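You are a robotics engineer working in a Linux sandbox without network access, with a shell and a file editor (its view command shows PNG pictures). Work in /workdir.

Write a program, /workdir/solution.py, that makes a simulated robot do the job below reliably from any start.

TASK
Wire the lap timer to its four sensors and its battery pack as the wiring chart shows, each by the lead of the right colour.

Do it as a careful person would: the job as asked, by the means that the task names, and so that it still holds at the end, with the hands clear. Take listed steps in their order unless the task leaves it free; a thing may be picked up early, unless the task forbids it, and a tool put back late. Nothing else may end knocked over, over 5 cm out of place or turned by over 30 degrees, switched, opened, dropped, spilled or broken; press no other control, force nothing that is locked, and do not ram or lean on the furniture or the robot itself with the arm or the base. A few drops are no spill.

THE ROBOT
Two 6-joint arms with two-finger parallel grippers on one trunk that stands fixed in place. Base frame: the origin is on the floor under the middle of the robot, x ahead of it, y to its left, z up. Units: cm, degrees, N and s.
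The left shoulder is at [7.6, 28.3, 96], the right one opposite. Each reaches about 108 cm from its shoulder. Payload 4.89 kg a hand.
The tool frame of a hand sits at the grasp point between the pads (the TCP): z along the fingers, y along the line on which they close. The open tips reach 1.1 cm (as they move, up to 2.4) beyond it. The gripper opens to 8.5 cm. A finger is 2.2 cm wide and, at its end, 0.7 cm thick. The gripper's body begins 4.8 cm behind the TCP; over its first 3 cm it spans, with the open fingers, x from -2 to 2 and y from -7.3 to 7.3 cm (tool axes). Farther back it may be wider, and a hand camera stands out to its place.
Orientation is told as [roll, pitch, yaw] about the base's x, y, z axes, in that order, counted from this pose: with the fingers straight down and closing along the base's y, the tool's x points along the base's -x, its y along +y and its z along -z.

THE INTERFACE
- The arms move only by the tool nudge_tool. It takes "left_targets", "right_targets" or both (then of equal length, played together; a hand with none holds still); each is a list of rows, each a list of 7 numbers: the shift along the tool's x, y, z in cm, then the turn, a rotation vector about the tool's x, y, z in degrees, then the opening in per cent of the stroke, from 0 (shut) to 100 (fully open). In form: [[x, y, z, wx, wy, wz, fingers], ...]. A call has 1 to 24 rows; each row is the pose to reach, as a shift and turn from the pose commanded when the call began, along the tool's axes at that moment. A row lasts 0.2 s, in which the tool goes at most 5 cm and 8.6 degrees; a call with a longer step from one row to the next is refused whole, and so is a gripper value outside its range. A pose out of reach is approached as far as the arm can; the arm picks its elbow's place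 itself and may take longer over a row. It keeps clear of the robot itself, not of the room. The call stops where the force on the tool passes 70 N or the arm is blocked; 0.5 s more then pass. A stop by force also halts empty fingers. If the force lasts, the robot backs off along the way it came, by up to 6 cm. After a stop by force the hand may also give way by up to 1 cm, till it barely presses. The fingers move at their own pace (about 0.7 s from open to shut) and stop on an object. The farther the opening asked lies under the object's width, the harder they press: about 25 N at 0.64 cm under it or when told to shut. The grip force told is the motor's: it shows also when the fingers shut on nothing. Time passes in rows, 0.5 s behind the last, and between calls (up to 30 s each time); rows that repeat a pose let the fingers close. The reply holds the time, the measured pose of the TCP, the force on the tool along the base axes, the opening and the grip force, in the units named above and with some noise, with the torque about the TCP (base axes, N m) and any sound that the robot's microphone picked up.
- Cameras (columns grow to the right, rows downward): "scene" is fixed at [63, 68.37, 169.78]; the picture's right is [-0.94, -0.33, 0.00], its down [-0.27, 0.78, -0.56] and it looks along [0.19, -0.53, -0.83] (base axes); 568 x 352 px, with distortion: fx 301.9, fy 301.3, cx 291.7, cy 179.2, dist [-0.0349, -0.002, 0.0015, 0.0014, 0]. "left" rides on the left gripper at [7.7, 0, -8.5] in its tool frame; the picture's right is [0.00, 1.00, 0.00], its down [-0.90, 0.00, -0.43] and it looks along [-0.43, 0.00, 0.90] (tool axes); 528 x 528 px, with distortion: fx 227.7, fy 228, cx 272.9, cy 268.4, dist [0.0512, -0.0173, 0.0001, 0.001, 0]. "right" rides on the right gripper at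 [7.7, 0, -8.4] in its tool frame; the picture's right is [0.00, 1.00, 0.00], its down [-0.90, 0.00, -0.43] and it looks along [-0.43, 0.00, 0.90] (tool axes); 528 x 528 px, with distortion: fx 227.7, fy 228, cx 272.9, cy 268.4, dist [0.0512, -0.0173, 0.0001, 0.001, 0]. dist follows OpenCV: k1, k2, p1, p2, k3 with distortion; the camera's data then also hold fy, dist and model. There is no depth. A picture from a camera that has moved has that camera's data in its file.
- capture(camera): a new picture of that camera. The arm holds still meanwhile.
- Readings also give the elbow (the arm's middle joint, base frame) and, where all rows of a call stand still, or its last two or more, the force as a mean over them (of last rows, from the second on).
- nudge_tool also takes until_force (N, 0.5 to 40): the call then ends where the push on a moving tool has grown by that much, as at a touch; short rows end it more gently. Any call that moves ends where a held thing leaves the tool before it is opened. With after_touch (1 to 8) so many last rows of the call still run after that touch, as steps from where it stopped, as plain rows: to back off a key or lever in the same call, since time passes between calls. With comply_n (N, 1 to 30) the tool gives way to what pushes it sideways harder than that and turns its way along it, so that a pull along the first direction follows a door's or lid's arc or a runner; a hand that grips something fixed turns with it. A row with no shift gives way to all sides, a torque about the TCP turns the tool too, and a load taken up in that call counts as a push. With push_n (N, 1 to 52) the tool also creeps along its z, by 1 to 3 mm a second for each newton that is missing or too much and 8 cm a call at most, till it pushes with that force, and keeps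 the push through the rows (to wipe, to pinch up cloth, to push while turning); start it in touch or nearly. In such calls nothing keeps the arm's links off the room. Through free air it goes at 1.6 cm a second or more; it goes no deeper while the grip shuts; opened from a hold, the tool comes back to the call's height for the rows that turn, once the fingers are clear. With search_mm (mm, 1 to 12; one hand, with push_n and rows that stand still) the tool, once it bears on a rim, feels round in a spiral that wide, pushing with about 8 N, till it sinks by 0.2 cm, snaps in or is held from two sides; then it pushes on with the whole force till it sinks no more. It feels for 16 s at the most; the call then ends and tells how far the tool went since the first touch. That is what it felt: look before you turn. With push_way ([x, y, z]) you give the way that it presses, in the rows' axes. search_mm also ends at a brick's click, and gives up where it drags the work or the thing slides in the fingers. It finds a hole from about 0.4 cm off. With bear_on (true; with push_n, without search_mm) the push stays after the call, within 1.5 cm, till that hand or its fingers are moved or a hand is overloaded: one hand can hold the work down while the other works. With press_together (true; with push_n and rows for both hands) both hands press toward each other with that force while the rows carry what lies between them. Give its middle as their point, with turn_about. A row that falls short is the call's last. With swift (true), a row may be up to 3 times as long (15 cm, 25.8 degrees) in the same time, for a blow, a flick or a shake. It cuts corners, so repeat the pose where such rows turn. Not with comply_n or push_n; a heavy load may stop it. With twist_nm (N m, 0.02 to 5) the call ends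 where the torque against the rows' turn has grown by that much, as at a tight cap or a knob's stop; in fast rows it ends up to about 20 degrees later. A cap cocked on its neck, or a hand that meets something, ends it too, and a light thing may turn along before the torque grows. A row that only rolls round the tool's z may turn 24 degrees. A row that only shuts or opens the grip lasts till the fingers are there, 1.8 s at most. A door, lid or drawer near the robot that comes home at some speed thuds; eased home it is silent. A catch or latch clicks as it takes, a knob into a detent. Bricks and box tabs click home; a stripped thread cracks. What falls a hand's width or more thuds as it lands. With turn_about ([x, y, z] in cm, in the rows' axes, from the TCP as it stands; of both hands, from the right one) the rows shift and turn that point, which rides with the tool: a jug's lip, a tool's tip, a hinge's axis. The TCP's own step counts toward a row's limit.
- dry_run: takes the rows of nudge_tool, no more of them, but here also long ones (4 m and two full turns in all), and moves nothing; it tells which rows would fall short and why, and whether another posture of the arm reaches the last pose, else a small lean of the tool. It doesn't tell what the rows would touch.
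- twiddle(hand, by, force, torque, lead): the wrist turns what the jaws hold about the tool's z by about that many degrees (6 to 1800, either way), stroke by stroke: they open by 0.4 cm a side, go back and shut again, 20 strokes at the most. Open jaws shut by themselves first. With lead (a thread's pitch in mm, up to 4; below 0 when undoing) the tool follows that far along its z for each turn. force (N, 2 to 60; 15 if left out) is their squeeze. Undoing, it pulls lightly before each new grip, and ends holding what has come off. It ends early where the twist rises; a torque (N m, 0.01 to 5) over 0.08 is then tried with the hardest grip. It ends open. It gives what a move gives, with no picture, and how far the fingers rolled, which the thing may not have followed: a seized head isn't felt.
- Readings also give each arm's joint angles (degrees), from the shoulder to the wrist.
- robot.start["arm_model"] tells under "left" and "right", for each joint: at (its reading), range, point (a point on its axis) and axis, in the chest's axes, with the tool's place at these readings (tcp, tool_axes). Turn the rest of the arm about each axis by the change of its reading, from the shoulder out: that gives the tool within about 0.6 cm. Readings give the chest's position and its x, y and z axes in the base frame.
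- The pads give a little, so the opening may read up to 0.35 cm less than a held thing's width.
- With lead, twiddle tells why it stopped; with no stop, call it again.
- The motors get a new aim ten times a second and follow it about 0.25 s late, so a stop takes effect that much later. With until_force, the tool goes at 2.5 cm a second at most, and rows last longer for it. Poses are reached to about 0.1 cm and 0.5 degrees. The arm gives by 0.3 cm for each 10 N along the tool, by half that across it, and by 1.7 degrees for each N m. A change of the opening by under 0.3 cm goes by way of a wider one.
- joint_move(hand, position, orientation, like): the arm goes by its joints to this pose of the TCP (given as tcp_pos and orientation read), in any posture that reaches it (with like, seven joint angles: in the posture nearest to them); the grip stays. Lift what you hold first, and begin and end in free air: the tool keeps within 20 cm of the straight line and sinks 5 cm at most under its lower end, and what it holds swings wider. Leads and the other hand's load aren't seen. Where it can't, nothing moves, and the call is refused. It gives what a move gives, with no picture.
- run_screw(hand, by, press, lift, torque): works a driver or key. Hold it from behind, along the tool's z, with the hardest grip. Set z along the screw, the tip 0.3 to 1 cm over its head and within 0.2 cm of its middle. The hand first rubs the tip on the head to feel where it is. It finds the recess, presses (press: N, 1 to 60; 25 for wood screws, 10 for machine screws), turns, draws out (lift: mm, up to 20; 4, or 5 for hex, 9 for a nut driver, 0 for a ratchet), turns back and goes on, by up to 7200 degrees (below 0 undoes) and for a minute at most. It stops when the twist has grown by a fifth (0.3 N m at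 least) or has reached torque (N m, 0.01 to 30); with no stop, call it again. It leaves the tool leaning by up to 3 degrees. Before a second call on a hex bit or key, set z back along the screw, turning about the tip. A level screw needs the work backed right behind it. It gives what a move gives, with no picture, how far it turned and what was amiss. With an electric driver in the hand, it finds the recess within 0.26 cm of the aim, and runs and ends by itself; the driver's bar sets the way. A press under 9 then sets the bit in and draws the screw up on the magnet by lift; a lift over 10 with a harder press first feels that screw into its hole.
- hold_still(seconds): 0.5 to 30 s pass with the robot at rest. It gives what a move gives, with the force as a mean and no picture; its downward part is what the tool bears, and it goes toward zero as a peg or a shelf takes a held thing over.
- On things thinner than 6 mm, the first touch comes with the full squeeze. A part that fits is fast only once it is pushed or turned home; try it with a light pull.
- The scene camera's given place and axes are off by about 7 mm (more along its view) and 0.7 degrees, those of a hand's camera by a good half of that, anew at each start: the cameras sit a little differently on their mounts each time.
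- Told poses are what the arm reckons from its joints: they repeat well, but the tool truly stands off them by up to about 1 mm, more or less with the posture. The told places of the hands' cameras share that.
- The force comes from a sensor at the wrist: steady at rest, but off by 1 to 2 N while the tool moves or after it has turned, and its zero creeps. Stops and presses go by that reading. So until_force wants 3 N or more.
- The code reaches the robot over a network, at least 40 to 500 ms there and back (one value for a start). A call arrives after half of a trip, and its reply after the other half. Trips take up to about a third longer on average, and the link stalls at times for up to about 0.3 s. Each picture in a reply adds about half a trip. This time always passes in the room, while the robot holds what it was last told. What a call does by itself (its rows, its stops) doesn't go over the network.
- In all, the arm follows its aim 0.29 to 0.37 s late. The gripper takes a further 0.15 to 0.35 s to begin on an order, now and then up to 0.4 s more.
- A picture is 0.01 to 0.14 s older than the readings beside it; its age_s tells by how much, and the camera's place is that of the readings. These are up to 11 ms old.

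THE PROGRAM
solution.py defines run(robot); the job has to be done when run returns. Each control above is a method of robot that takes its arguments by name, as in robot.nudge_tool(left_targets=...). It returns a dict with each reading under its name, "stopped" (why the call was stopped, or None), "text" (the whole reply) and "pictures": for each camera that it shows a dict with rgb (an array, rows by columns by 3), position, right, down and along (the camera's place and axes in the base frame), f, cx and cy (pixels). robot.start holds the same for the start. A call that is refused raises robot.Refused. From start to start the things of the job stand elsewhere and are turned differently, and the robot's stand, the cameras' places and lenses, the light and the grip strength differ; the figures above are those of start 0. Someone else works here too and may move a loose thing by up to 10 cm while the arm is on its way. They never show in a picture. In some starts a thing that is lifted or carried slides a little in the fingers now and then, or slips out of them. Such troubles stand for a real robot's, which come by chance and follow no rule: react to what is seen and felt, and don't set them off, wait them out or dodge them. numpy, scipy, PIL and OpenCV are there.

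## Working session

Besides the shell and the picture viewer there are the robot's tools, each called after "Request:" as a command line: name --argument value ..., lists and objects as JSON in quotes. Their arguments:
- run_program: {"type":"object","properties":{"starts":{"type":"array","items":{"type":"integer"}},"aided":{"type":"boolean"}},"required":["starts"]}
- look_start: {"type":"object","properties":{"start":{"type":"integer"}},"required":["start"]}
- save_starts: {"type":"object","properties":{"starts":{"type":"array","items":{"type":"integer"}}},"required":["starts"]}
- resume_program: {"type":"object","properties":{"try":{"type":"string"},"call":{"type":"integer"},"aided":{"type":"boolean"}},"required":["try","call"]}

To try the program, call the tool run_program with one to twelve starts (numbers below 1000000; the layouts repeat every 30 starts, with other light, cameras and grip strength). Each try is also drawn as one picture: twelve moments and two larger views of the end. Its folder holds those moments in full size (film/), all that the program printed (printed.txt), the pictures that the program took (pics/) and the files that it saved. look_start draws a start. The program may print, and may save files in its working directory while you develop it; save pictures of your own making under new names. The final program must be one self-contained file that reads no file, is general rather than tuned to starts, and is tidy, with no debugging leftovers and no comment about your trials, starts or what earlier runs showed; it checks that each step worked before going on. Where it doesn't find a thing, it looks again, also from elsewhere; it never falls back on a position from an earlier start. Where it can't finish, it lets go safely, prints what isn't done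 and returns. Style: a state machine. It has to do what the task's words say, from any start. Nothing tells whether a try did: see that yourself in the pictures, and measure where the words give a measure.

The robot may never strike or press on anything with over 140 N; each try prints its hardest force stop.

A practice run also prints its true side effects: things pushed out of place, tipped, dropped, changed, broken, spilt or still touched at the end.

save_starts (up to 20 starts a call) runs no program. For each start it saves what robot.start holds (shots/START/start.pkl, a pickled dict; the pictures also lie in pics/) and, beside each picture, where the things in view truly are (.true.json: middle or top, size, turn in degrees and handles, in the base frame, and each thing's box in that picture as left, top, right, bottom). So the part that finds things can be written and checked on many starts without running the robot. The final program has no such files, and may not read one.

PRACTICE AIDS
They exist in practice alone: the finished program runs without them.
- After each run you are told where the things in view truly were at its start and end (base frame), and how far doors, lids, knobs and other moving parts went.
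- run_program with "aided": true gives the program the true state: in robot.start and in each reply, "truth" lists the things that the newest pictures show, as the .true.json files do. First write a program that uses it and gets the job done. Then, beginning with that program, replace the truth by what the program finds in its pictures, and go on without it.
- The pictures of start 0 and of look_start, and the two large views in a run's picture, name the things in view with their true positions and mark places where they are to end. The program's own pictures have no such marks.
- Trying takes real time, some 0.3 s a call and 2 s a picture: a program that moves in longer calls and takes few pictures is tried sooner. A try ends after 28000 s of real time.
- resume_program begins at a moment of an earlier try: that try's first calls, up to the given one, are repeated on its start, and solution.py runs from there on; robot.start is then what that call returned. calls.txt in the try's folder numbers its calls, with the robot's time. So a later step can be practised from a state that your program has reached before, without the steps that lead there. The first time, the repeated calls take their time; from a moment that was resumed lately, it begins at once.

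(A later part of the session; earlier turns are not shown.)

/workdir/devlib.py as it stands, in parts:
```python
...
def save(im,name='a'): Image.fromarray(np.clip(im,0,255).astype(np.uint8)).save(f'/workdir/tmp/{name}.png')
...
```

Request:
run_program --starts '[318,319,320,321,322,323]'

```text
start 318: the program ran to its end; ended at 1098 s after 328 calls; force stops 0; side effects: none; picture: runs/028_start318/film.png
truly, at the start (base frame, cm): blue lead middle [96.1, -41.7, 74.3]; blue plug middle [110.0, -42.9, 74.7], turned -107.0 degrees; blue plug middle [108.3, -48.5, 74.7], turned -107.0 degrees; red lead middle [76.2, 23.4, 74.3]; red plug middle [88.9, 27.8, 74.7], turned -74.0 degrees; red plug middle [90.5, 22.3, 74.7], turned -74.0 degrees; white lead middle [84.7, 43.8, 74.3]; white plug middle [96.1, 52.0, 74.7], turned -66.0 degrees; white plug middle [98.4, 46.7, 74.7], turned -66.0 degrees; green lead middle [96.6, 30.0, 74.3]; green plug middle [107.6, 32.8, 74.7], turned -58.0 degrees; green plug middle [110.7, 27.9, 74.7], turned -58.0 degrees; yellow lead middle [94.6, -33.4, 74.4]; yellow plug middle [108.3, -29.3, 74.7], turned -92.0 degrees; yellow plug middle [108.1, -35.1, 74.7], turned -92.0 degrees
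truly, at the end (base frame, cm): blue lead middle [69.8, 9.8, 75.7]; blue plug middle [80.6, 18.0, 77.6], turned -89.0 degrees; blue plug middle [80.6, 5.8, 77.6], turned -91.0 degrees; red lead middle [68.9, -5.5, 76.1]; red plug middle [80.6, 2.4, 77.6], turned -90.0 degrees; red plug middle [80.6, -14.5, 77.6], turned 90.0 degrees; white lead middle [69.6, 2.8, 76.1]; white plug middle [80.6, 11.5, 77.6], turned -90.0 degrees; white plug middle [80.6, -1.0, 77.5], turned 85.0 degrees; green lead middle [71.3, -13.5, 76.2]; green plug middle [80.6, -4.4, 77.6], turned -90.0 degrees; green plug middle [80.6, -27.5, 77.6], turned -90.0 degrees; yellow lead middle [68.6, -14.5, 75.9]; yellow plug middle [80.6, -21.0, 77.6], turned -90.0 degrees; yellow plug middle [80.6, -7.8, 77.6], turned 90.0 degrees
All five leads are plugged in.

start 319: the program ran to its end; ended at 1051 s after 345 calls; force stops 0; side effects: none; picture: runs/028_start319/film.png
truly, at the start (base frame, cm): blue lead middle [87.0, -48.3, 74.3]; blue plug middle [100.6, -45.4, 74.7], turned -90.0 degrees; blue plug middle [100.6, -51.2, 74.7], turned -90.0 degrees; red lead middle [80.2, 22.5, 74.3]; red plug middle [91.4, 29.4, 74.7], turned -58.0 degrees; red plug middle [94.5, 24.5, 74.7], turned -58.0 degrees; white lead middle [97.2, 38.8, 74.3]; white plug middle [111.2, 37.8, 74.7], turned -106.0 degrees; white plug middle [109.5, 32.2, 74.7], turned -106.0 degrees; green lead middle [77.4, 41.7, 74.3]; green plug middle [91.0, 45.2, 74.7], turned -88.0 degrees; green plug middle [91.2, 39.4, 74.7], turned -88.0 degrees; yellow lead middle [92.4, -33.1, 74.3]; yellow plug middle [106.6, -30.9, 74.7], turned -103.0 degrees; yellow plug middle [105.3, -36.6, 74.7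], turned -103.0 degrees
truly, at the end (base frame, cm): blue lead middle [68.3, 10.6, 75.6]; blue plug middle [80.6, 5.8, 77.6], turned -90.0 degrees; blue plug middle [80.6, 18.0, 77.6], turned -90.0 degrees; red lead middle [71.5, 0.3, 76.5]; red plug middle [80.6, 2.4, 77.6], turned -90.0 degrees; red plug middle [80.6, -14.5, 77.6], turned -90.0 degrees; white lead middle [68.3, 5.3, 75.7]; white plug middle [80.6, -1.0, 77.6], turned -90.0 degrees; white plug middle [80.6, 11.5, 77.6], turned -90.0 degrees; green lead middle [70.1, -15.9, 75.7]; green plug middle [80.6, -27.5, 77.6], turned -90.0 degrees; green plug middle [80.6, -4.4, 77.6], turned -89.0 degrees; yellow lead middle [71.4, -10.2, 75.5]; yellow plug middle [80.5, -7.8, 77.5], turned -91.0 degrees; yellow plug middle [80.6, -21.0, 77.6], turned -90.0 degrees
red lead: it keeps shifting
red lead: it is not where it was seen
red lead: the fingers shut to 0.00 cm
All five leads are plugged in.

start 320: the program ran to its end; ended at 894 s after 266 calls; force stops 0; side effects: none; picture: runs/028_start320/film.png
truly, at the start (base frame, cm): blue lead middle [84.1, -54.0, 74.3]; blue plug middle [95.9, -46.5, 74.7], turned -70.0 degrees; blue plug middle [97.9, -52.0, 74.7], turned -70.0 degrees; red lead middle [78.6, 33.9, 74.3]; red plug middle [92.1, 36.9, 74.7], turned -85.0 degrees; red plug middle [92.4, 31.2, 74.7], turned -90.0 degrees; white lead middle [94.9, 37.8, 74.3]; white plug middle [108.8, 36.0, 74.7], turned -109.0 degrees; white plug middle [106.8, 30.6, 74.7], turned -109.0 degrees; green lead middle [87.8, 41.0, 74.4]; green plug middle [101.7, 43.1, 74.7], turned -93.0 degrees; green plug middle [101.3, 37.2, 74.7], turned -100.0 degrees; yellow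 lead middle [75.8, -33.7, 74.3]; yellow plug middle [89.5, -30.9, 74.7], turned -90.0 degrees; yellow plug middle [89.5, -36.7, 74.7], turned -90.0 degrees
truly, at the end (base frame, cm): blue lead middle [68.2, 12.1, 75.9]; blue plug middle [80.6, 18.0, 77.6], turned 90.0 degrees; blue plug middle [80.6, 5.8, 77.6], turned -90.0 degrees; red lead middle [69.1, -6.6, 75.6]; red plug middle [80.6, -14.5, 77.6], turned -90.0 degrees; red plug middle [80.6, 2.4, 77.6], turned -90.0 degrees; white lead middle [68.2, 5.8, 75.7]; white plug middle [80.6, -1.0, 77.6], turned -90.0 degrees; white plug middle [80.6, 11.5, 77.6], turned -90.0 degrees; green lead middle [70.3, -16.2, 76.3]; green plug middle [80.6, -4.4, 77.6], turned -90.0 degrees; green plug middle [80.6, -27.5, 77.6], turned 89.0 degrees; yellow lead middle [71.1, -9.8, 75.5]; yellow plug middle [80.6, -7.8, 77.6], turned -90.0 degrees; yellow plug middle [80.6, -21.0, 77.6], turned -90.0 degrees
All five leads are plugged in.

start 321: the program ran to its end; ended at 865 s after 268 calls; force stops 0; side effects: none; picture: runs/028_start321/film.png
truly, at the start (base frame, cm): blue lead middle [75.4, -53.3, 74.3]; blue plug middle [86.4, -44.6, 74.7], turned -64.0 degrees; blue plug middle [89.0, -49.8, 74.7], turned -64.0 degrees; red lead middle [84.2, 24.1, 74.3]; red plug middle [98.1, 26.2, 74.7], turned -93.0 degrees; red plug middle [97.7, 20.4, 74.7], turned -93.0 degrees; white lead middle [76.2, 59.7, 74.3]; white plug middle [89.2, 54.4, 74.7], turned -124.0 degrees; white plug middle [85.9, 49.6, 74.7], turned -124.0 degrees; green lead middle [90.7, 31.0, 74.3]; green plug middle [103.5, 32.5, 74.7], turned -79.0 degrees; green plug middle [104.7, 26.8, 74.7], turned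 -79.0 degrees; yellow lead middle [82.7, -42.0, 74.3]; yellow plug middle [94.0, -34.4, 74.7], turned -62.0 degrees; yellow plug middle [96.7, -39.5, 74.7], turned -62.0 degrees
truly, at the end (base frame, cm): blue lead middle [72.4, 18.2, 75.5]; blue plug middle [80.6, 18.0, 77.6], turned -90.0 degrees; blue plug middle [80.6, 5.8, 77.6], turned -91.0 degrees; red lead middle [68.8, -6.4, 76.3]; red plug middle [80.6, 2.4, 77.6], turned -90.0 degrees; red plug middle [80.6, -14.5, 77.6], turned 90.0 degrees; white lead middle [70.7, 0.4, 75.4]; white plug middle [80.6, 11.5, 77.6], turned -90.0 degrees; white plug middle [80.6, -1.0, 77.6], turned -90.0 degrees; green lead middle [70.2, -16.0, 76.3]; green plug middle [80.5, -4.4, 77.5], turned -90.0 degrees; green plug middle [80.6, -27.5, 77.6], turned 90.0 degrees; yellow lead middle [68.5, -14.8, 76.4]; yellow plug middle [80.6, -21.0, 77.6], turned -90.0 degrees; yellow plug middle [80.6, -7.8, 77.6], turned -89.0 degrees
All five leads are plugged in.

start 322: the program ran to its end; ended at 1018 s after 289 calls; force stops 0; side effects: none; picture: runs/028_start322/film.png
truly, at the start (base frame, cm): blue lead middle [92.2, -43.5, 74.3]; blue plug middle [106.2, -44.9, 74.7], turned -105.0 degrees; blue plug middle [104.4, -50.3, 74.7], turned -108.0 degrees; red lead middle [83.4, 23.3, 74.3]; red plug middle [92.9, 21.2, 74.7], turned -67.0 degrees; red plug middle [95.2, 15.9, 74.7], turned -67.0 degrees; white lead middle [77.4, 53.4, 74.3]; white plug middle [91.4, 51.8, 74.7], turned -108.0 degrees; white plug middle [89.5, 46.3, 74.7], turned -108.0 degrees; green lead middle [85.5, 40.8, 74.3]; green plug middle [99.4, 38.5, 74.7], turned -112.0 degrees; green plug middle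 [97.2, 33.1, 74.7], turned -112.0 degrees; yellow lead middle [97.8, -39.8, 74.4]; yellow plug middle [109.4, -32.4, 74.7], turned -74.0 degrees; yellow plug middle [111.8, -37.8, 74.7], turned -68.0 degrees
truly, at the end (base frame, cm): blue lead middle [68.5, 10.8, 75.5]; blue plug middle [80.6, 5.8, 77.6], turned -90.0 degrees; blue plug middle [80.6, 18.0, 77.6], turned -90.0 degrees; red lead middle [70.5, -5.4, 75.9]; red plug middle [80.6, -14.5, 77.5], turned -90.0 degrees; red plug middle [80.6, 2.4, 77.6], turned -90.0 degrees; white lead middle [68.5, 5.5, 75.3]; white plug middle [80.6, -1.0, 77.6], turned 90.0 degrees; white plug middle [80.6, 11.5, 77.6], turned -90.0 degrees; green lead middle [70.6, -16.1, 75.3]; green plug middle [80.6, -27.5, 77.6], turned 90.0 degrees; green plug middle [80.6, -4.4, 77.6], turned -90.0 degrees; yellow lead middle [68.8, -14.2, 75.6]; yellow plug middle [80.6, -21.0, 77.6], turned -90.0 degrees; yellow plug middle [80.6, -7.8, 77.6], turned 90.0 degrees
All five leads are plugged in.

start 323: the program ran to its end; ended at 1143 s after 347 calls; force stops 0; side effects: none; picture: runs/028_start323/film.png
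truly, at the start (base frame, cm): blue lead middle [97.8, -48.4, 74.3]; blue plug middle [111.6, -46.3, 74.7], turned -93.0 degrees; blue plug middle [111.3, -52.0, 74.7], turned -93.0 degrees; red lead middle [81.9, 17.8, 74.3]; red plug middle [94.0, 22.6, 74.7], turned -66.0 degrees; red plug middle [96.4, 17.3, 74.7], turned -66.0 degrees; white lead middle [98.0, 30.0, 74.3]; white plug middle [109.3, 36.3, 74.7], turned -73.0 degrees; white plug middle [111.0, 30.7, 74.7], turned -73.0 degrees; green lead middle [77.1, 36.7, 74.3]; green plug middle [90.8, 33.7, 74.7], turned -114.0 degrees; green plug middle [88.4, 28.4, 74.7], turned -114.0 degrees; yellow lead middle [80.3, -36.7, 74.3]; yellow plug middle [94.8, -36.9, 74.7], turned -127.0 degrees; yellow plug middle [91.3, -41.6, 74.7], turned -127.0 degrees
truly, at the end (base frame, cm): blue lead middle [68.3, 7.6, 76.7]; blue plug middle [80.6, 13.0, 77.6], turned 90.0 degrees; blue plug middle [80.6, 0.8, 77.6], turned -90.0 degrees; red lead middle [69.0, -11.1, 76.5]; red plug middle [80.6, -2.6, 77.6], turned -90.0 degrees; red plug middle [80.6, -19.5, 77.6], turned 90.0 degrees; white lead middle [69.3, -0.5, 76.4]; white plug middle [80.6, 6.5, 77.6], turned -90.0 degrees; white plug middle [80.6, -6.0, 77.6], turned 90.0 degrees; green lead middle [70.4, -20.8, 75.4]; green plug middle [80.5, -32.5, 77.7], turned -90.0 degrees; green plug middle [80.6, -9.4, 77.6], turned -90.0 degrees; yellow lead middle [68.7, -19.3, 76.1]; yellow plug middle [80.6, -26.0, 77.6], turned -90.0 degrees; yellow plug middle [80.6, -12.8, 77.6], turned -90.0 degrees
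yellow lead: it is not where it was seen
blue lead: it is not where it was seen
All five leads are plugged in.
```

Request:
run_program --starts '[324,325,326,328,329,607]'

```text
start 324: the program ran to its end; ended at 1138 s after 370 calls; force stops 0; side effects: none; picture: runs/029_start324/film.png
truly, at the start (base frame, cm): blue lead middle [81.4, -53.8, 74.3]; blue plug middle [94.8, -49.7, 74.7], turned -85.0 degrees; blue plug middle [95.3, -55.5, 74.7], turned -85.0 degrees; red lead middle [80.3, 22.5, 74.3]; red plug middle [94.3, 22.3, 74.7], turned -103.0 degrees; red plug middle [93.0, 16.6, 74.7], turned -103.0 degrees; white lead middle [98.5, 33.2, 74.6]; white plug middle [108.8, 42.0, 74.7], turned -62.0 degrees; white plug middle [111.5, 36.8, 74.7], turned -62.0 degrees; green lead middle [78.3, 37.6, 74.3]; green plug middle [91.8, 34.1, 74.7], turned -117.0 degrees; green plug middle [89.2, 28.9, 74.7], turned -117.0 degrees; yellow lead middle [77.6, -41.0, 74.3]; yellow plug middle [90.0, -34.1, 74.7], turned -83.0 degrees; yellow plug middle [90.7, -39.9, 74.7], turned -83.0 degrees
truly, at the end (base frame, cm): blue lead middle [68.4, 6.2, 75.5]; blue plug middle [80.6, 0.8, 77.6], turned -90.0 degrees; blue plug middle [80.6, 13.0, 77.6], turned -90.0 degrees; red lead middle [68.9, -11.7, 75.9]; red plug middle [80.6, -2.6, 77.6], turned -90.0 degrees; red plug middle [80.6, -19.5, 77.6], turned 90.0 degrees; white lead middle [69.2, -1.6, 76.0]; white plug middle [80.6, 6.5, 77.5], turned -90.0 degrees; white plug middle [80.6, -6.0, 77.6], turned 91.0 degrees; green lead middle [70.0, -20.6, 76.0]; green plug middle [80.6, -32.5, 77.5], turned -90.0 degrees; green plug middle [80.6, -9.4, 77.6], turned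 -90.0 degrees; yellow lead middle [69.2, -18.5, 76.4]; yellow plug middle [80.6, -26.0, 77.5], turned -90.0 degrees; yellow plug middle [80.6, -12.8, 77.6], turned 90.0 degrees
red lead: its plug did not go into the socket
blue lead: it is not where it was seen
All five leads are plugged in.

start 325: the program ran to its end; ended at 880 s after 271 calls; force stops 0; side effects: none; picture: runs/029_start325/film.png
truly, at the start (base frame, cm): blue lead middle [89.3, -40.3, 74.3]; blue plug middle [103.1, -42.1, 74.7], turned -109.0 degrees; blue plug middle [101.2, -47.6, 74.7], turned -109.0 degrees; red lead middle [79.2, 37.5, 74.3]; red plug middle [92.8, 40.8, 74.7], turned -88.0 degrees; red plug middle [93.0, 35.0, 74.7], turned -88.0 degrees; white lead middle [96.9, 54.1, 74.3]; white plug middle [110.9, 53.8, 74.7], turned -103.0 degrees; white plug middle [109.6, 48.1, 74.7], turned -103.0 degrees; green lead middle [96.6, 33.3, 74.5]; green plug middle [106.4, 42.8, 74.7], turned -56.0 degrees; green plug middle [109.7, 38.0, 74.7], turned -56.0 degrees; yellow lead middle [79.5, -36.1, 74.4]; yellow plug middle [93.5, -33.8, 74.7], turned -92.0 degrees; yellow plug middle [92.9, -39.7, 74.7], turned -95.0 degrees
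truly, at the end (base frame, cm): blue lead middle [68.5, 16.4, 75.4]; blue plug middle [80.6, 10.8, 77.6], turned -90.0 degrees; blue plug middle [80.6, 23.0, 77.6], turned -90.0 degrees; red lead middle [68.9, -1.7, 76.0]; red plug middle [80.6, 7.4, 77.6], turned -90.0 degrees; red plug middle [80.6, -9.5, 77.6], turned 89.0 degrees; white lead middle [68.4, 11.3, 75.7]; white plug middle [80.6, 4.0, 77.6], turned -90.0 degrees; white plug middle [80.6, 16.5, 77.6], turned -90.0 degrees; green lead middle [70.4, -10.9, 76.9]; green plug middle [80.6, 0.6, 77.6], turned -90.0 degrees; green plug middle [80.6, -22.5, 77.7], turned 91.0 degrees; yellow lead middle [68.6, -9.7, 75.8]; yellow plug middle [80.6, -16.0, 77.6], turned -90.0 degrees; yellow plug middle [80.6, -2.8, 77.5], turned -89.0 degrees
All five leads are plugged in.

start 326: the program ran to its end; ended at 961 s after 305 calls; force stops 0; side effects: none; picture: runs/029_start326/film.png
truly, at the start (base frame, cm): blue lead middle [92.0, -49.3, 74.3]; blue plug middle [102.4, -39.9, 74.7], turned -60.0 degrees; blue plug middle [105.3, -45.0, 74.7], turned -60.0 degrees; red lead middle [82.9, 31.5, 74.3]; red plug middle [96.6, 28.6, 74.7], turned -113.0 degrees; red plug middle [94.2, 23.3, 74.7], turned -113.0 degrees; white lead middle [94.6, 50.2, 74.3]; white plug middle [108.6, 50.4, 74.7], turned -101.0 degrees; white plug middle [107.5, 44.7, 74.7], turned -101.0 degrees; green lead middle [89.5, 35.6, 74.4]; green plug middle [100.5, 44.3, 74.7], turned -64.0 degrees; green plug middle [103.1, 39.2, 74.7], turned -64.0 degrees; yellow lead middle [81.1, -27.5, 74.3]; yellow plug middle [95.3, -25.1, 74.7], turned -118.0 degrees; yellow plug middle [92.6, -30.2,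 74.7], turned -118.0 degrees
truly, at the end (base frame, cm): blue lead middle [68.4, 16.9, 75.3]; blue plug middle [80.6, 10.8, 77.6], turned -90.0 degrees; blue plug middle [80.6, 23.0, 77.6], turned -90.0 degrees; red lead middle [68.9, -1.6, 75.8]; red plug middle [80.6, 7.4, 77.6], turned -89.0 degrees; red plug middle [80.6, -9.5, 77.6], turned 90.0 degrees; white lead middle [68.4, 11.0, 75.8]; white plug middle [80.6, 4.0, 77.6], turned 91.0 degrees; white plug middle [80.6, 16.5, 77.6], turned -90.0 degrees; green lead middle [70.1, -10.7, 76.0]; green plug middle [80.5, -22.5, 77.6], turned -90.0 degrees; green plug middle [80.6, 0.6, 77.6], turned -90.0 degrees; yellow lead middle [70.7, -14.0, 76.7]; yellow plug middle [80.6, -2.8, 77.6], turned -90.0 degrees; yellow plug middle [80.6, -16.0, 77.6], turned -90.0 degrees
All five leads are plugged in.

start 328: the program ran to its end; ended at 915 s after 310 calls; force stops 0; side effects: none; picture: runs/029_start328/film.png
truly, at the start (base frame, cm): blue lead middle [96.7, -42.0, 74.3]; blue plug middle [109.7, -36.2, 74.7], turned -84.0 degrees; blue plug middle [110.3, -41.9, 74.7], turned -84.0 degrees; red lead middle [74.3, 28.7, 74.3]; red plug middle [88.3, 28.6, 74.7], turned -102.0 degrees; red plug middle [87.1, 23.0, 74.7], turned -102.0 degrees; white lead middle [78.4, 38.1, 74.3]; white plug middle [91.8, 42.1, 74.7], turned -85.0 degrees; white plug middle [92.3, 36.3, 74.7], turned -85.0 degrees; green lead middle [88.5, 46.9, 74.4]; green plug middle [102.0, 43.2, 74.7], turned -124.0 degrees; green plug middle [98.8, 38.4, 74.7], turned -124.0 degrees; yellow lead middle [77.6, -35.7, 74.3]; yellow plug middle [91.2, -32.6, 74.7], turned -89.0 degrees; yellow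 plug middle [91.3, -38.4, 74.7], turned -89.0 degrees
truly, at the end (base frame, cm): blue lead middle [68.3, 12.0, 75.5]; blue plug middle [80.6, 5.8, 77.6], turned -89.0 degrees; blue plug middle [80.6, 18.0, 77.6], turned -90.0 degrees; red lead middle [70.7, -6.6, 75.7]; red plug middle [80.6, 2.4, 77.6], turned -90.0 degrees; red plug middle [80.6, -14.5, 77.6], turned -90.0 degrees; white lead middle [68.3, 5.1, 75.4]; white plug middle [80.6, -1.0, 77.6], turned -90.0 degrees; white plug middle [80.6, 11.5, 77.6], turned -90.0 degrees; green lead middle [70.9, -16.3, 76.0]; green plug middle [80.6, -4.4, 77.6], turned -90.0 degrees; green plug middle [80.6, -27.5, 77.6], turned 89.0 degrees; yellow lead middle [71.1, -9.9, 76.1]; yellow plug middle [80.6, -7.8, 77.6], turned -90.0 degrees; yellow plug middle [80.6, -21.0, 77.6], turned -90.0 degrees
red lead: it is not where it was seen
red lead: it is not where it was seen
red lead: the fingers shut to 0.00 cm
All five leads are plugged in.

start 329: the program ran to its end; ended at 886 s after 284 calls; force stops 0; side effects: none; picture: runs/029_start329/film.png
truly, at the start (base frame, cm): blue lead middle [86.4, -46.1, 74.3]; blue plug middle [100.0, -42.9, 74.7], turned -89.0 degrees; blue plug middle [100.1, -48.7, 74.7], turned -89.0 degrees; red lead middle [87.1, 28.7, 74.3]; red plug middle [100.9, 26.1, 74.7], turned -113.0 degrees; red plug middle [98.6, 20.7, 74.7], turned -113.0 degrees; white lead middle [90.5, 47.2, 74.3]; white plug middle [104.3, 49.8, 74.7], turned -92.0 degrees; white plug middle [104.1, 44.0, 74.7], turned -92.0 degrees; green lead middle [76.2, 26.8, 74.3]; green plug middle [88.4, 33.8, 74.7], turned -70.0 degrees; green plug middle [90.1, 28.2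, 74.7], turned -71.0 degrees; yellow lead middle [82.4, -33.2, 74.3]; yellow plug middle [93.5, -24.5, 74.7], turned -95.0 degrees; yellow plug middle [93.0, -30.3, 74.7], turned -95.0 degrees
truly, at the end (base frame, cm): blue lead middle [68.4, 11.3, 75.4]; blue plug middle [80.6, 5.8, 77.6], turned -90.0 degrees; blue plug middle [80.6, 18.0, 77.6], turned -89.0 degrees; red lead middle [70.9, -8.9, 75.8]; red plug middle [80.6, 2.4, 77.6], turned -90.0 degrees; red plug middle [80.6, -14.5, 77.6], turned -90.0 degrees; white lead middle [68.2, 5.7, 75.6]; white plug middle [80.6, -1.0, 77.6], turned -90.0 degrees; white plug middle [80.6, 11.5, 77.6], turned -90.0 degrees; green lead middle [70.6, -15.8, 75.6]; green plug middle [80.6, -27.5, 77.6], turned -90.0 degrees; green plug middle [80.6, -4.4, 77.6], turned -89.0 degrees; yellow lead middle [70.0, -13.4, 76.3]; yellow plug middle [80.6, -21.0, 77.6], turned -90.0 degrees; yellow plug middle [80.6, -7.8, 77.6], turned 90.0 degrees
All five leads are plugged in.

start 607: the program ran to its end; ended at 830 s after 272 calls; force stops 0; side effects: none; picture: runs/029_start607/film.png
truly, at the start (base frame, cm): blue lead middle [97.5, -36.3, 74.3]; blue plug middle [110.1, -29.4, 74.7], turned -99.0 degrees; blue plug middle [109.2, -35.1, 74.7], turned -99.0 degrees; red lead middle [78.1, 28.0, 74.3]; red plug middle [90.6, 34.3, 74.7], turned -75.0 degrees; red plug middle [92.1, 28.7, 74.7], turned -77.0 degrees; white lead middle [80.6, 50.2, 74.3]; white plug middle [94.2, 53.7, 74.7], turned -88.0 degrees; white plug middle [94.4, 47.8, 74.7], turned -88.0 degrees; green lead middle [85.9, 43.7, 74.3]; green plug middle [100.4, 43.2, 74.7], turned -120.0 degrees; green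 plug middle [97.5, 38.2, 74.7], turned -120.0 degrees; yellow lead middle [86.5, -28.7, 74.3]; yellow plug middle [100.8, -27.7, 74.7], turned -106.0 degrees; yellow plug middle [99.2, -33.3, 74.7], turned -106.0 degrees
truly, at the end (base frame, cm): blue lead middle [68.4, 17.4, 76.1]; blue plug middle [80.6, 23.0, 77.6], turned 90.0 degrees; blue plug middle [80.6, 10.8, 77.6], turned -90.0 degrees; red lead middle [76.5, -5.3, 75.5]; red plug middle [80.6, 7.4, 77.6], turned -90.0 degrees; red plug middle [80.6, -9.5, 77.6], turned -90.0 degrees; white lead middle [71.4, 4.7, 75.4]; white plug middle [80.6, 16.5, 77.6], turned -89.0 degrees; white plug middle [80.6, 4.0, 77.6], turned -90.0 degrees; green lead middle [70.8, -10.6, 75.4]; green plug middle [80.6, -22.5, 77.6], turned -90.0 degrees; green plug middle [80.6, 0.6, 77.5], turned -90.0 degrees; yellow lead middle [68.5, -9.1, 75.7]; yellow plug middle [80.6, -16.0, 77.6], turned -90.0 degrees; yellow plug middle [80.6, -2.8, 77.6], turned 90.0 degrees
All five leads are plugged in.
```

```bash
cd /workdir; cp solution.py tmp/final_v2.py; ls runs/029_start324; ls runs/029_start324/pics | wc -l; head -c 1200 runs/029_start324/calls.txt; echo; grep -c . runs/029_start324/calls.txt; cat runs/029_start324/printed.txt
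```

```text
calls.txt
film
film.png
pics
printed.txt
solution.py
186
1 2.1 s nudge_tool
2 4.2 s nudge_tool
3 5.9 s nudge_tool
4 6.0 s capture
5 8.2 s nudge_tool
6 8.3 s capture
7 9.9 s nudge_tool
8 10.1 s capture
9 12.1 s nudge_tool
10 13.8 s nudge_tool
11 14.0 s capture
12 15.8 s nudge_tool
13 15.9 s capture
14 17.5 s nudge_tool
15 17.7 s capture
16 19.7 s nudge_tool
17 23.4 s nudge_tool
18 23.5 s capture
19 25.8 s nudge_tool
20 25.9 s capture
21 27.9 s nudge_tool
22 28.1 s capture
23 32.0 s nudge_tool
24 34.4 s nudge_tool
25 34.5 s capture
26 37.3 s nudge_tool
27 41.4 s nudge_tool
28 41.5 s capture
29 46.4 s nudge_tool
30 50.3 s nudge_tool
31 50.4 s capture
32 55.3 s nudge_tool
33 55.5 s capture
34 56.0 s capture
35 61.0 s nudge_tool
36 61.1 s capture
37 62.7 s nudge_tool
38 65.2 s nudge_tool
39 67.5 s nudge_tool
40 68.6 s nudge_tool
41 70.3 s nudge_tool
42 84.9 s nudge_tool
43 99.5 s nudge_tool
44 115.6 s nudge_tool
45 127.7 s nudge_tool
46 129.9 s nudge_tool
47 130.1 s capture
48 132.5 s nudge_tool
49 136.3 s nudge_tool
50 137.8 s nudge_tool
51 139.4 s nudge_tool
52 142.1 s nudge_tool
53 142.2 s capture
54 147.2 s nudge_tool
55 147.3 s capture
56 147.9 s capture
57 153.3 s nudge_tool
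58 153.5 s capture
59 155.5 s nudge_tool
60 158.0 s nudge_tool
370
red lead: its plug did not go into the socket
blue lead: it is not where it was seen
All five leads are plugged in.
```

View /workdir/runs/029_start324/film.png

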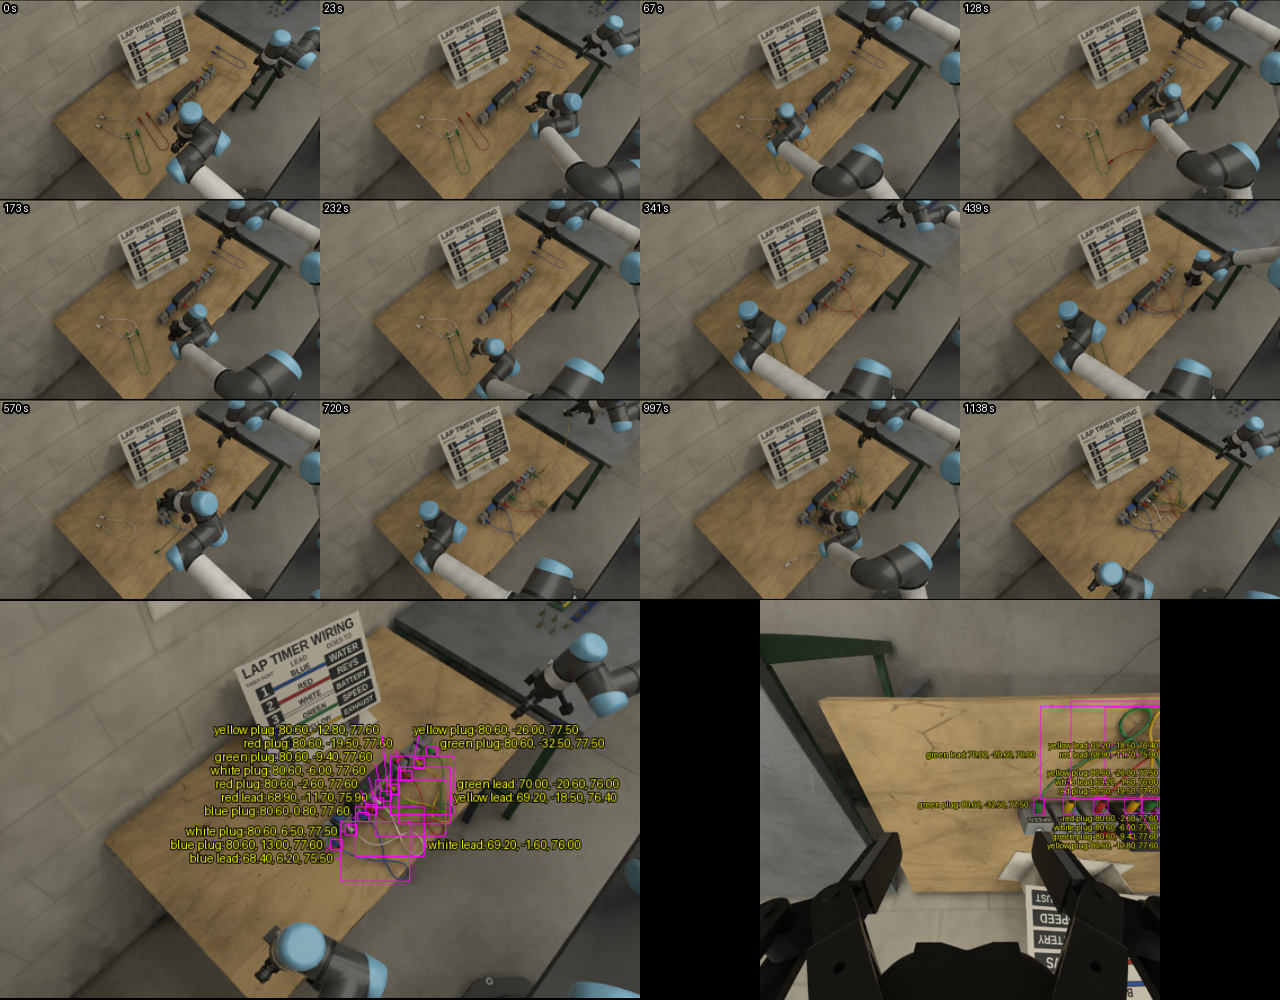

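```bash
cd /workdir && ls runs/029_start324/pics | grep png | tr '\n' ' ' | head -c 1500; echo; ls runs/029_start328/pics | grep png | tr '\n' ' ' | head -c 900; echo;  ls runs/028_start319/pics | grep png | tr '\n' ' ' | head -c 900; echo; grep -n "def " devlib.py
```

```text
000_left.png 000_right.png 000_scene.png 005_left.png 007_left.png 009_left.png 013_right.png 015_right.png 018_right.png 022_left.png 024_left.png 026_left.png 030_right.png 034_left.png 038_left.png 041_left.png 042_right.png 045_left.png 061_left.png 068_left.png 071_left.png 072_right.png 074_left.png 088_left.png 106_left.png 108_left.png 109_right.png 111_left.png 124_left.png 130_left.png 133_left.png 134_right.png 136_right.png 149_right.png 156_right.png 158_right.png 159_left.png 161_right.png 166_right.png 168_right.png 169_left.png 171_right.png 173_right.png 188_right.png 191_right.png 192_left.png 194_right.png 206_right.png 212_right.png 214_right.png 215_left.png 218_left.png 230_left.png 237_left.png 239_left.png 240_right.png 243_right.png 256_right.png 263_right.png 265_right.png 266_left.png 268_right.png 270_right.png 290_right.png 292_right.png 293_left.png 295_right.png 309_right.png 315_right.png 317_right.png 318_left.png 320_right.png 332_right.png 338_right.png 340_right.png 341_left.png 343_left.png 357_left.png 362_left.png 368_left.png 370_left.png 371_right.png 373_left.png 385_left.png 391_left.png 393_left.png 394_right.png 396_left.png 398_left.png 401_right.png 411_left.png 413_left.png 416_right.png 
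000_left.png 000_right.png 000_scene.png 005_left.png 007_left.png 009_left.png 013_right.png 015_right.png 018_right.png 022_left.png 024_left.png 026_left.png 031_right.png 035_left.png 039_left.png 041_left.png 042_right.png 045_left.png 062_left.png 069_left.png 072_left.png 073_right.png 075_left.png 080_left.png 083_left.png 084_right.png 088_right.png 092_right.png 095_right.png 096_left.png 098_left.png 109_left.png 111_left.png 112_right.png 114_left.png 118_left.png 133_left.png 140_left.png 143_left.png 144_right.png 146_left.png 159_left.png 166_left.png 168_left.png 169_right.png 171_left.png 184_left.png 190_left.png 193_left.png 194_right.png 196_left.png 210_left.png 217_left.png 219_left.png 220_right.png 223_right.png 237_right.png 243_right.png 245_right.png 246_left.png 248_right.png 261_right.png 268_right.png 270_right.png 271_left.png 273_right.png 285_right.png 29
000_left.png 000_right.png 000_scene.png 005_left.png 007_left.png 010_left.png 013_right.png 016_right.png 018_right.png 022_left.png 024_left.png 027_left.png 031_right.png 035_left.png 039_left.png 041_left.png 042_right.png 046_left.png 064_left.png 071_left.png 074_left.png 075_right.png 077_left.png 080_left.png 084_left.png 090_left.png 092_left.png 093_right.png 095_left.png 098_left.png 102_left.png 105_left.png 106_right.png 108_left.png 119_left.png 121_left.png 122_right.png 124_left.png 143_left.png 145_left.png 146_right.png 148_right.png 162_right.png 169_right.png 171_right.png 172_left.png 175_right.png 188_right.png 195_right.png 197_right.png 198_left.png 200_left.png 213_left.png 220_left.png 222_left.png 223_right.png 226_right.png 238_right.png 245_right.png 247_right.png 248_left.png 250_right.png 263_right.png 269_right.png 271_right.png 272_left.png 274_right.png
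3:def build(out='/workdir/sol.py'):
9:def survey(s): return pickle.load(open(f'/workdir/runs/009_start{s}/shots.pkl','rb'))
10:def view(sh,offset=(0,)*6):
13:def save(im,name='a'): Image.fromarray(np.clip(im,0,255).astype(np.uint8)).save(f'/workdir/tmp/{name}.png')
14:def tile(ims,cols):
23:def draw_map(m):
25:    def px(p): c=(m.space.row.local(p)[:2]-m.CORNER)/m.CELL; return (int(c[1]),int(c[0]))
30:def load(run):
36:def logview(d,e):
39:def maps(run,which=None,cols=4,crop=(slice(60,280),slice(30,650))):
46:def pics(run,ns,cols=3,crop=(slice(None),slice(None)),scale=1):
52:def draw_solids(im,m):
60:def survey_map(s):
```

```bash
cd /workdir && cat > t_fp.py <<'E'
import sys,glob,numpy as np,cv2
from PIL import Image
def pic(run,n,size=400):
    f=glob.glob(f'runs/{run}/pics/{n:03d}_*.png')[0]
    im=cv2.resize(np.array(Image.open(f).convert('RGB')),(size,size),interpolation=cv2.INTER_AREA)
    im=np.clip(im*1.35,0,255).astype(np.uint8)
    cv2.putText(im,f'{run[-3:]} {f.split("/")[-1][:-4]}',(4,16),0,0.55,(255,255,0),1); return im
ims=[]
for a in sys.argv[1:]:
    run,ns=a.split(':'); ims+=[pic(run,int(n)) for n in ns.split(',')]
while len(ims)%4: ims.append(np.zeros_like(ims[0]))
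Image.fromarray(np.vstack([np.hstack(ims[i:i+4]) for i in range(0,len(ims),4)])).save('tmp/a.png')
E
python3 t_fp.py 029_start328:72,75,80,83,95,96,98,109 028_start319:74,77,80,84,95,98,102,108
```

```text
(no output)
```

View /workdir/tmp/a.png

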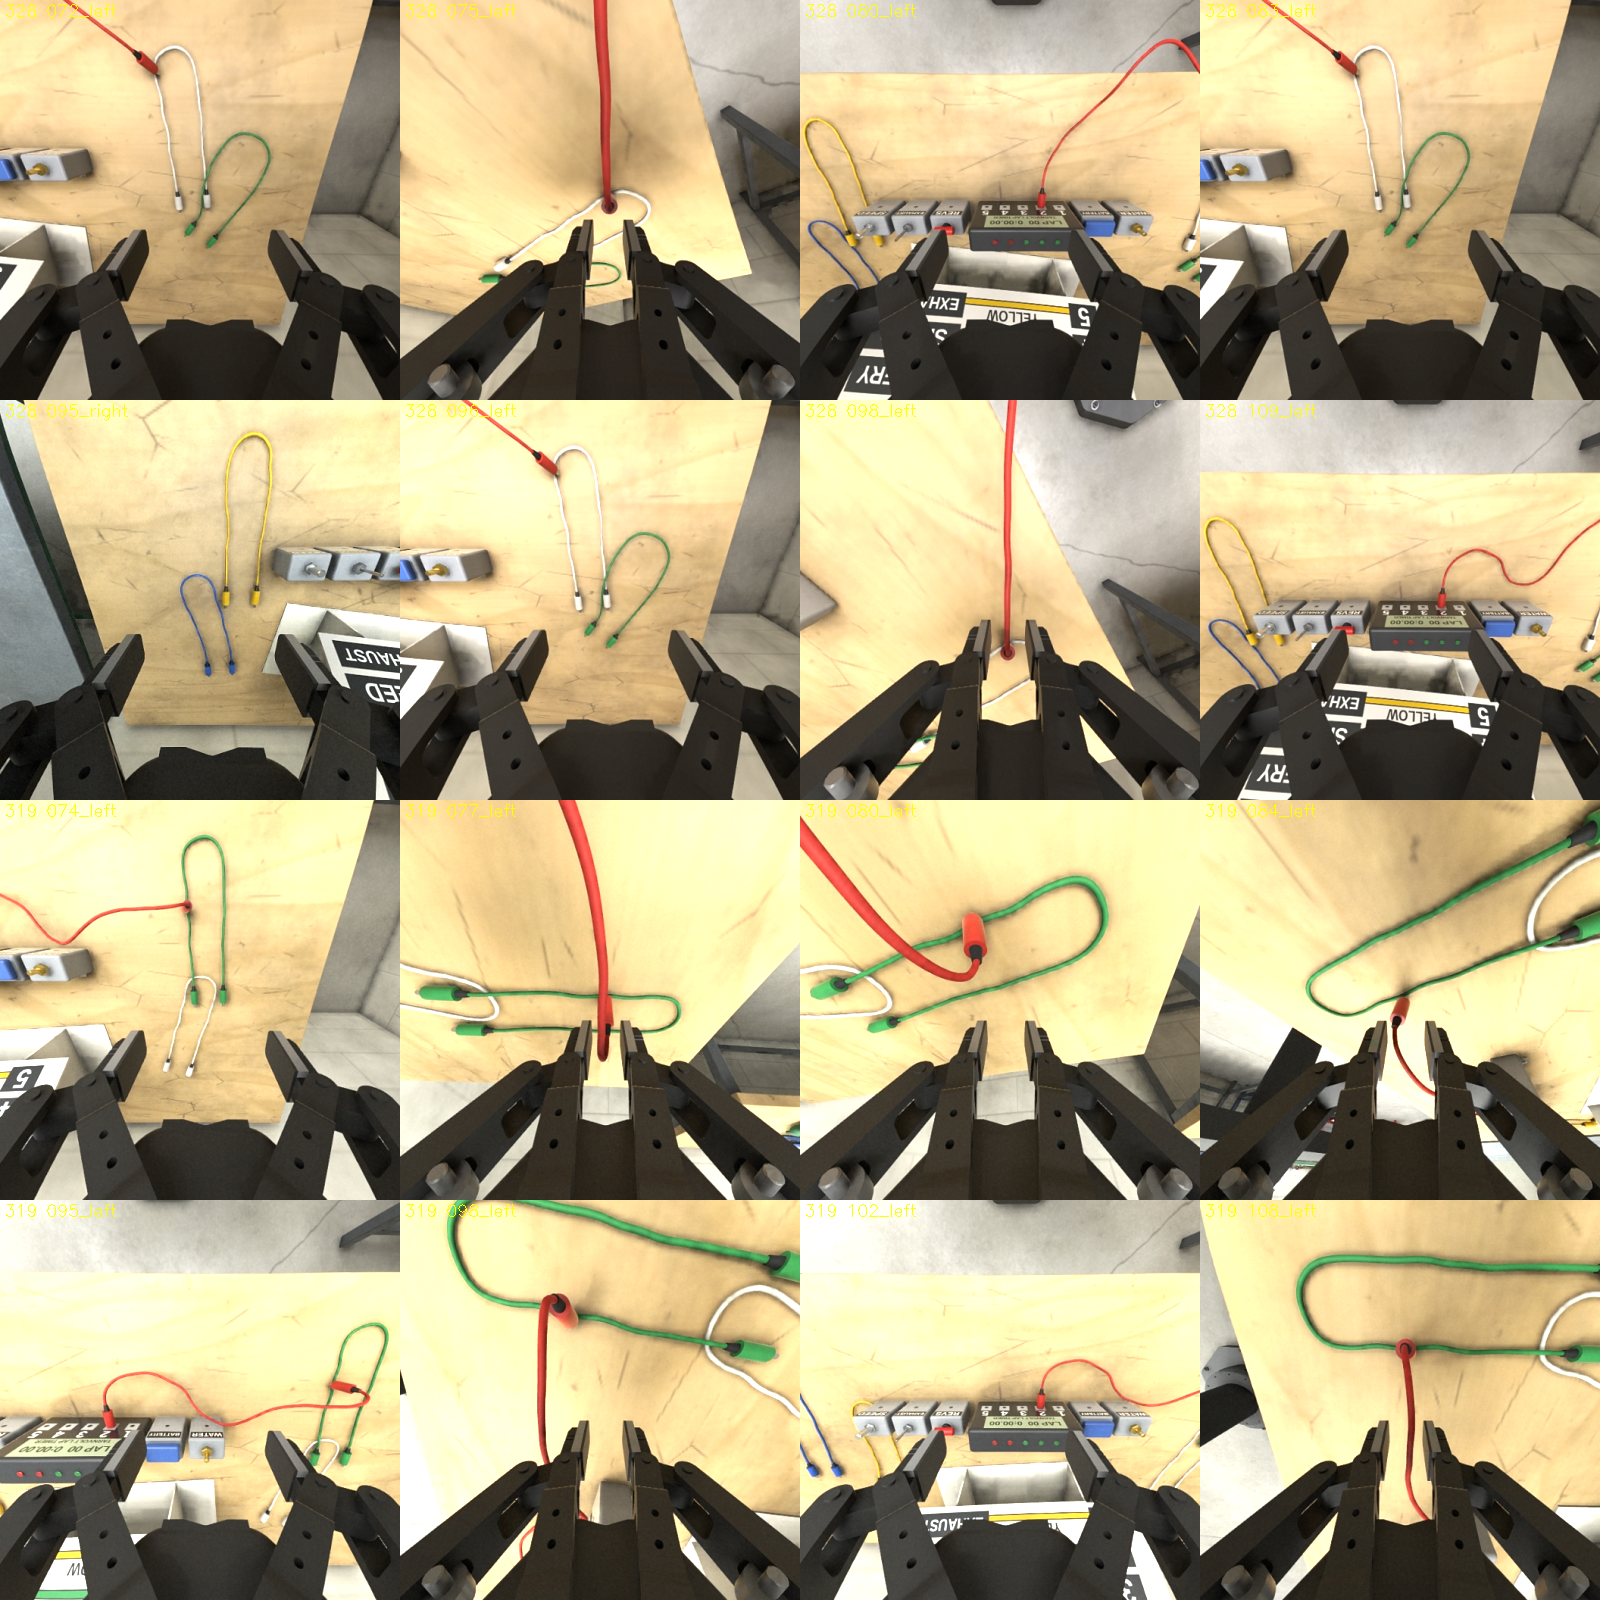

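```bash
cd /workdir && ls runs/028_start323/pics | grep png | tr '\n' ' ' | sed 's/_left.png/L/g;s/_right.png/R/g'; python3 t_fp.py 029_start324:74,88,106,111,124,158,161,166,168,171,173,188
```

```text
000L 000R 000_scene.png 005L 007L 010L 013R 016R 018R 022L 024L 026L 031R 035L 039L 042L 043R 046L 062L 069L 072L 073R 077R 091R 099R 101R 102L 104L 120L 126L 129L 130R 132L 144L 150L 152L 153R 156R 160R 162R 163L 167R 198R 201R 202L 205R 221R 227R 229R 230L 233R 245R 251R 253R 254L 256L 270L 276L 278L 279R 281L 294L 301L 303L 304R 306R 310R 312R 313L 315R 335R 337R 338L 340R 355R 362R 364R 365L 367R 379R 385R 387R 388L 390L 392L 395R 
```

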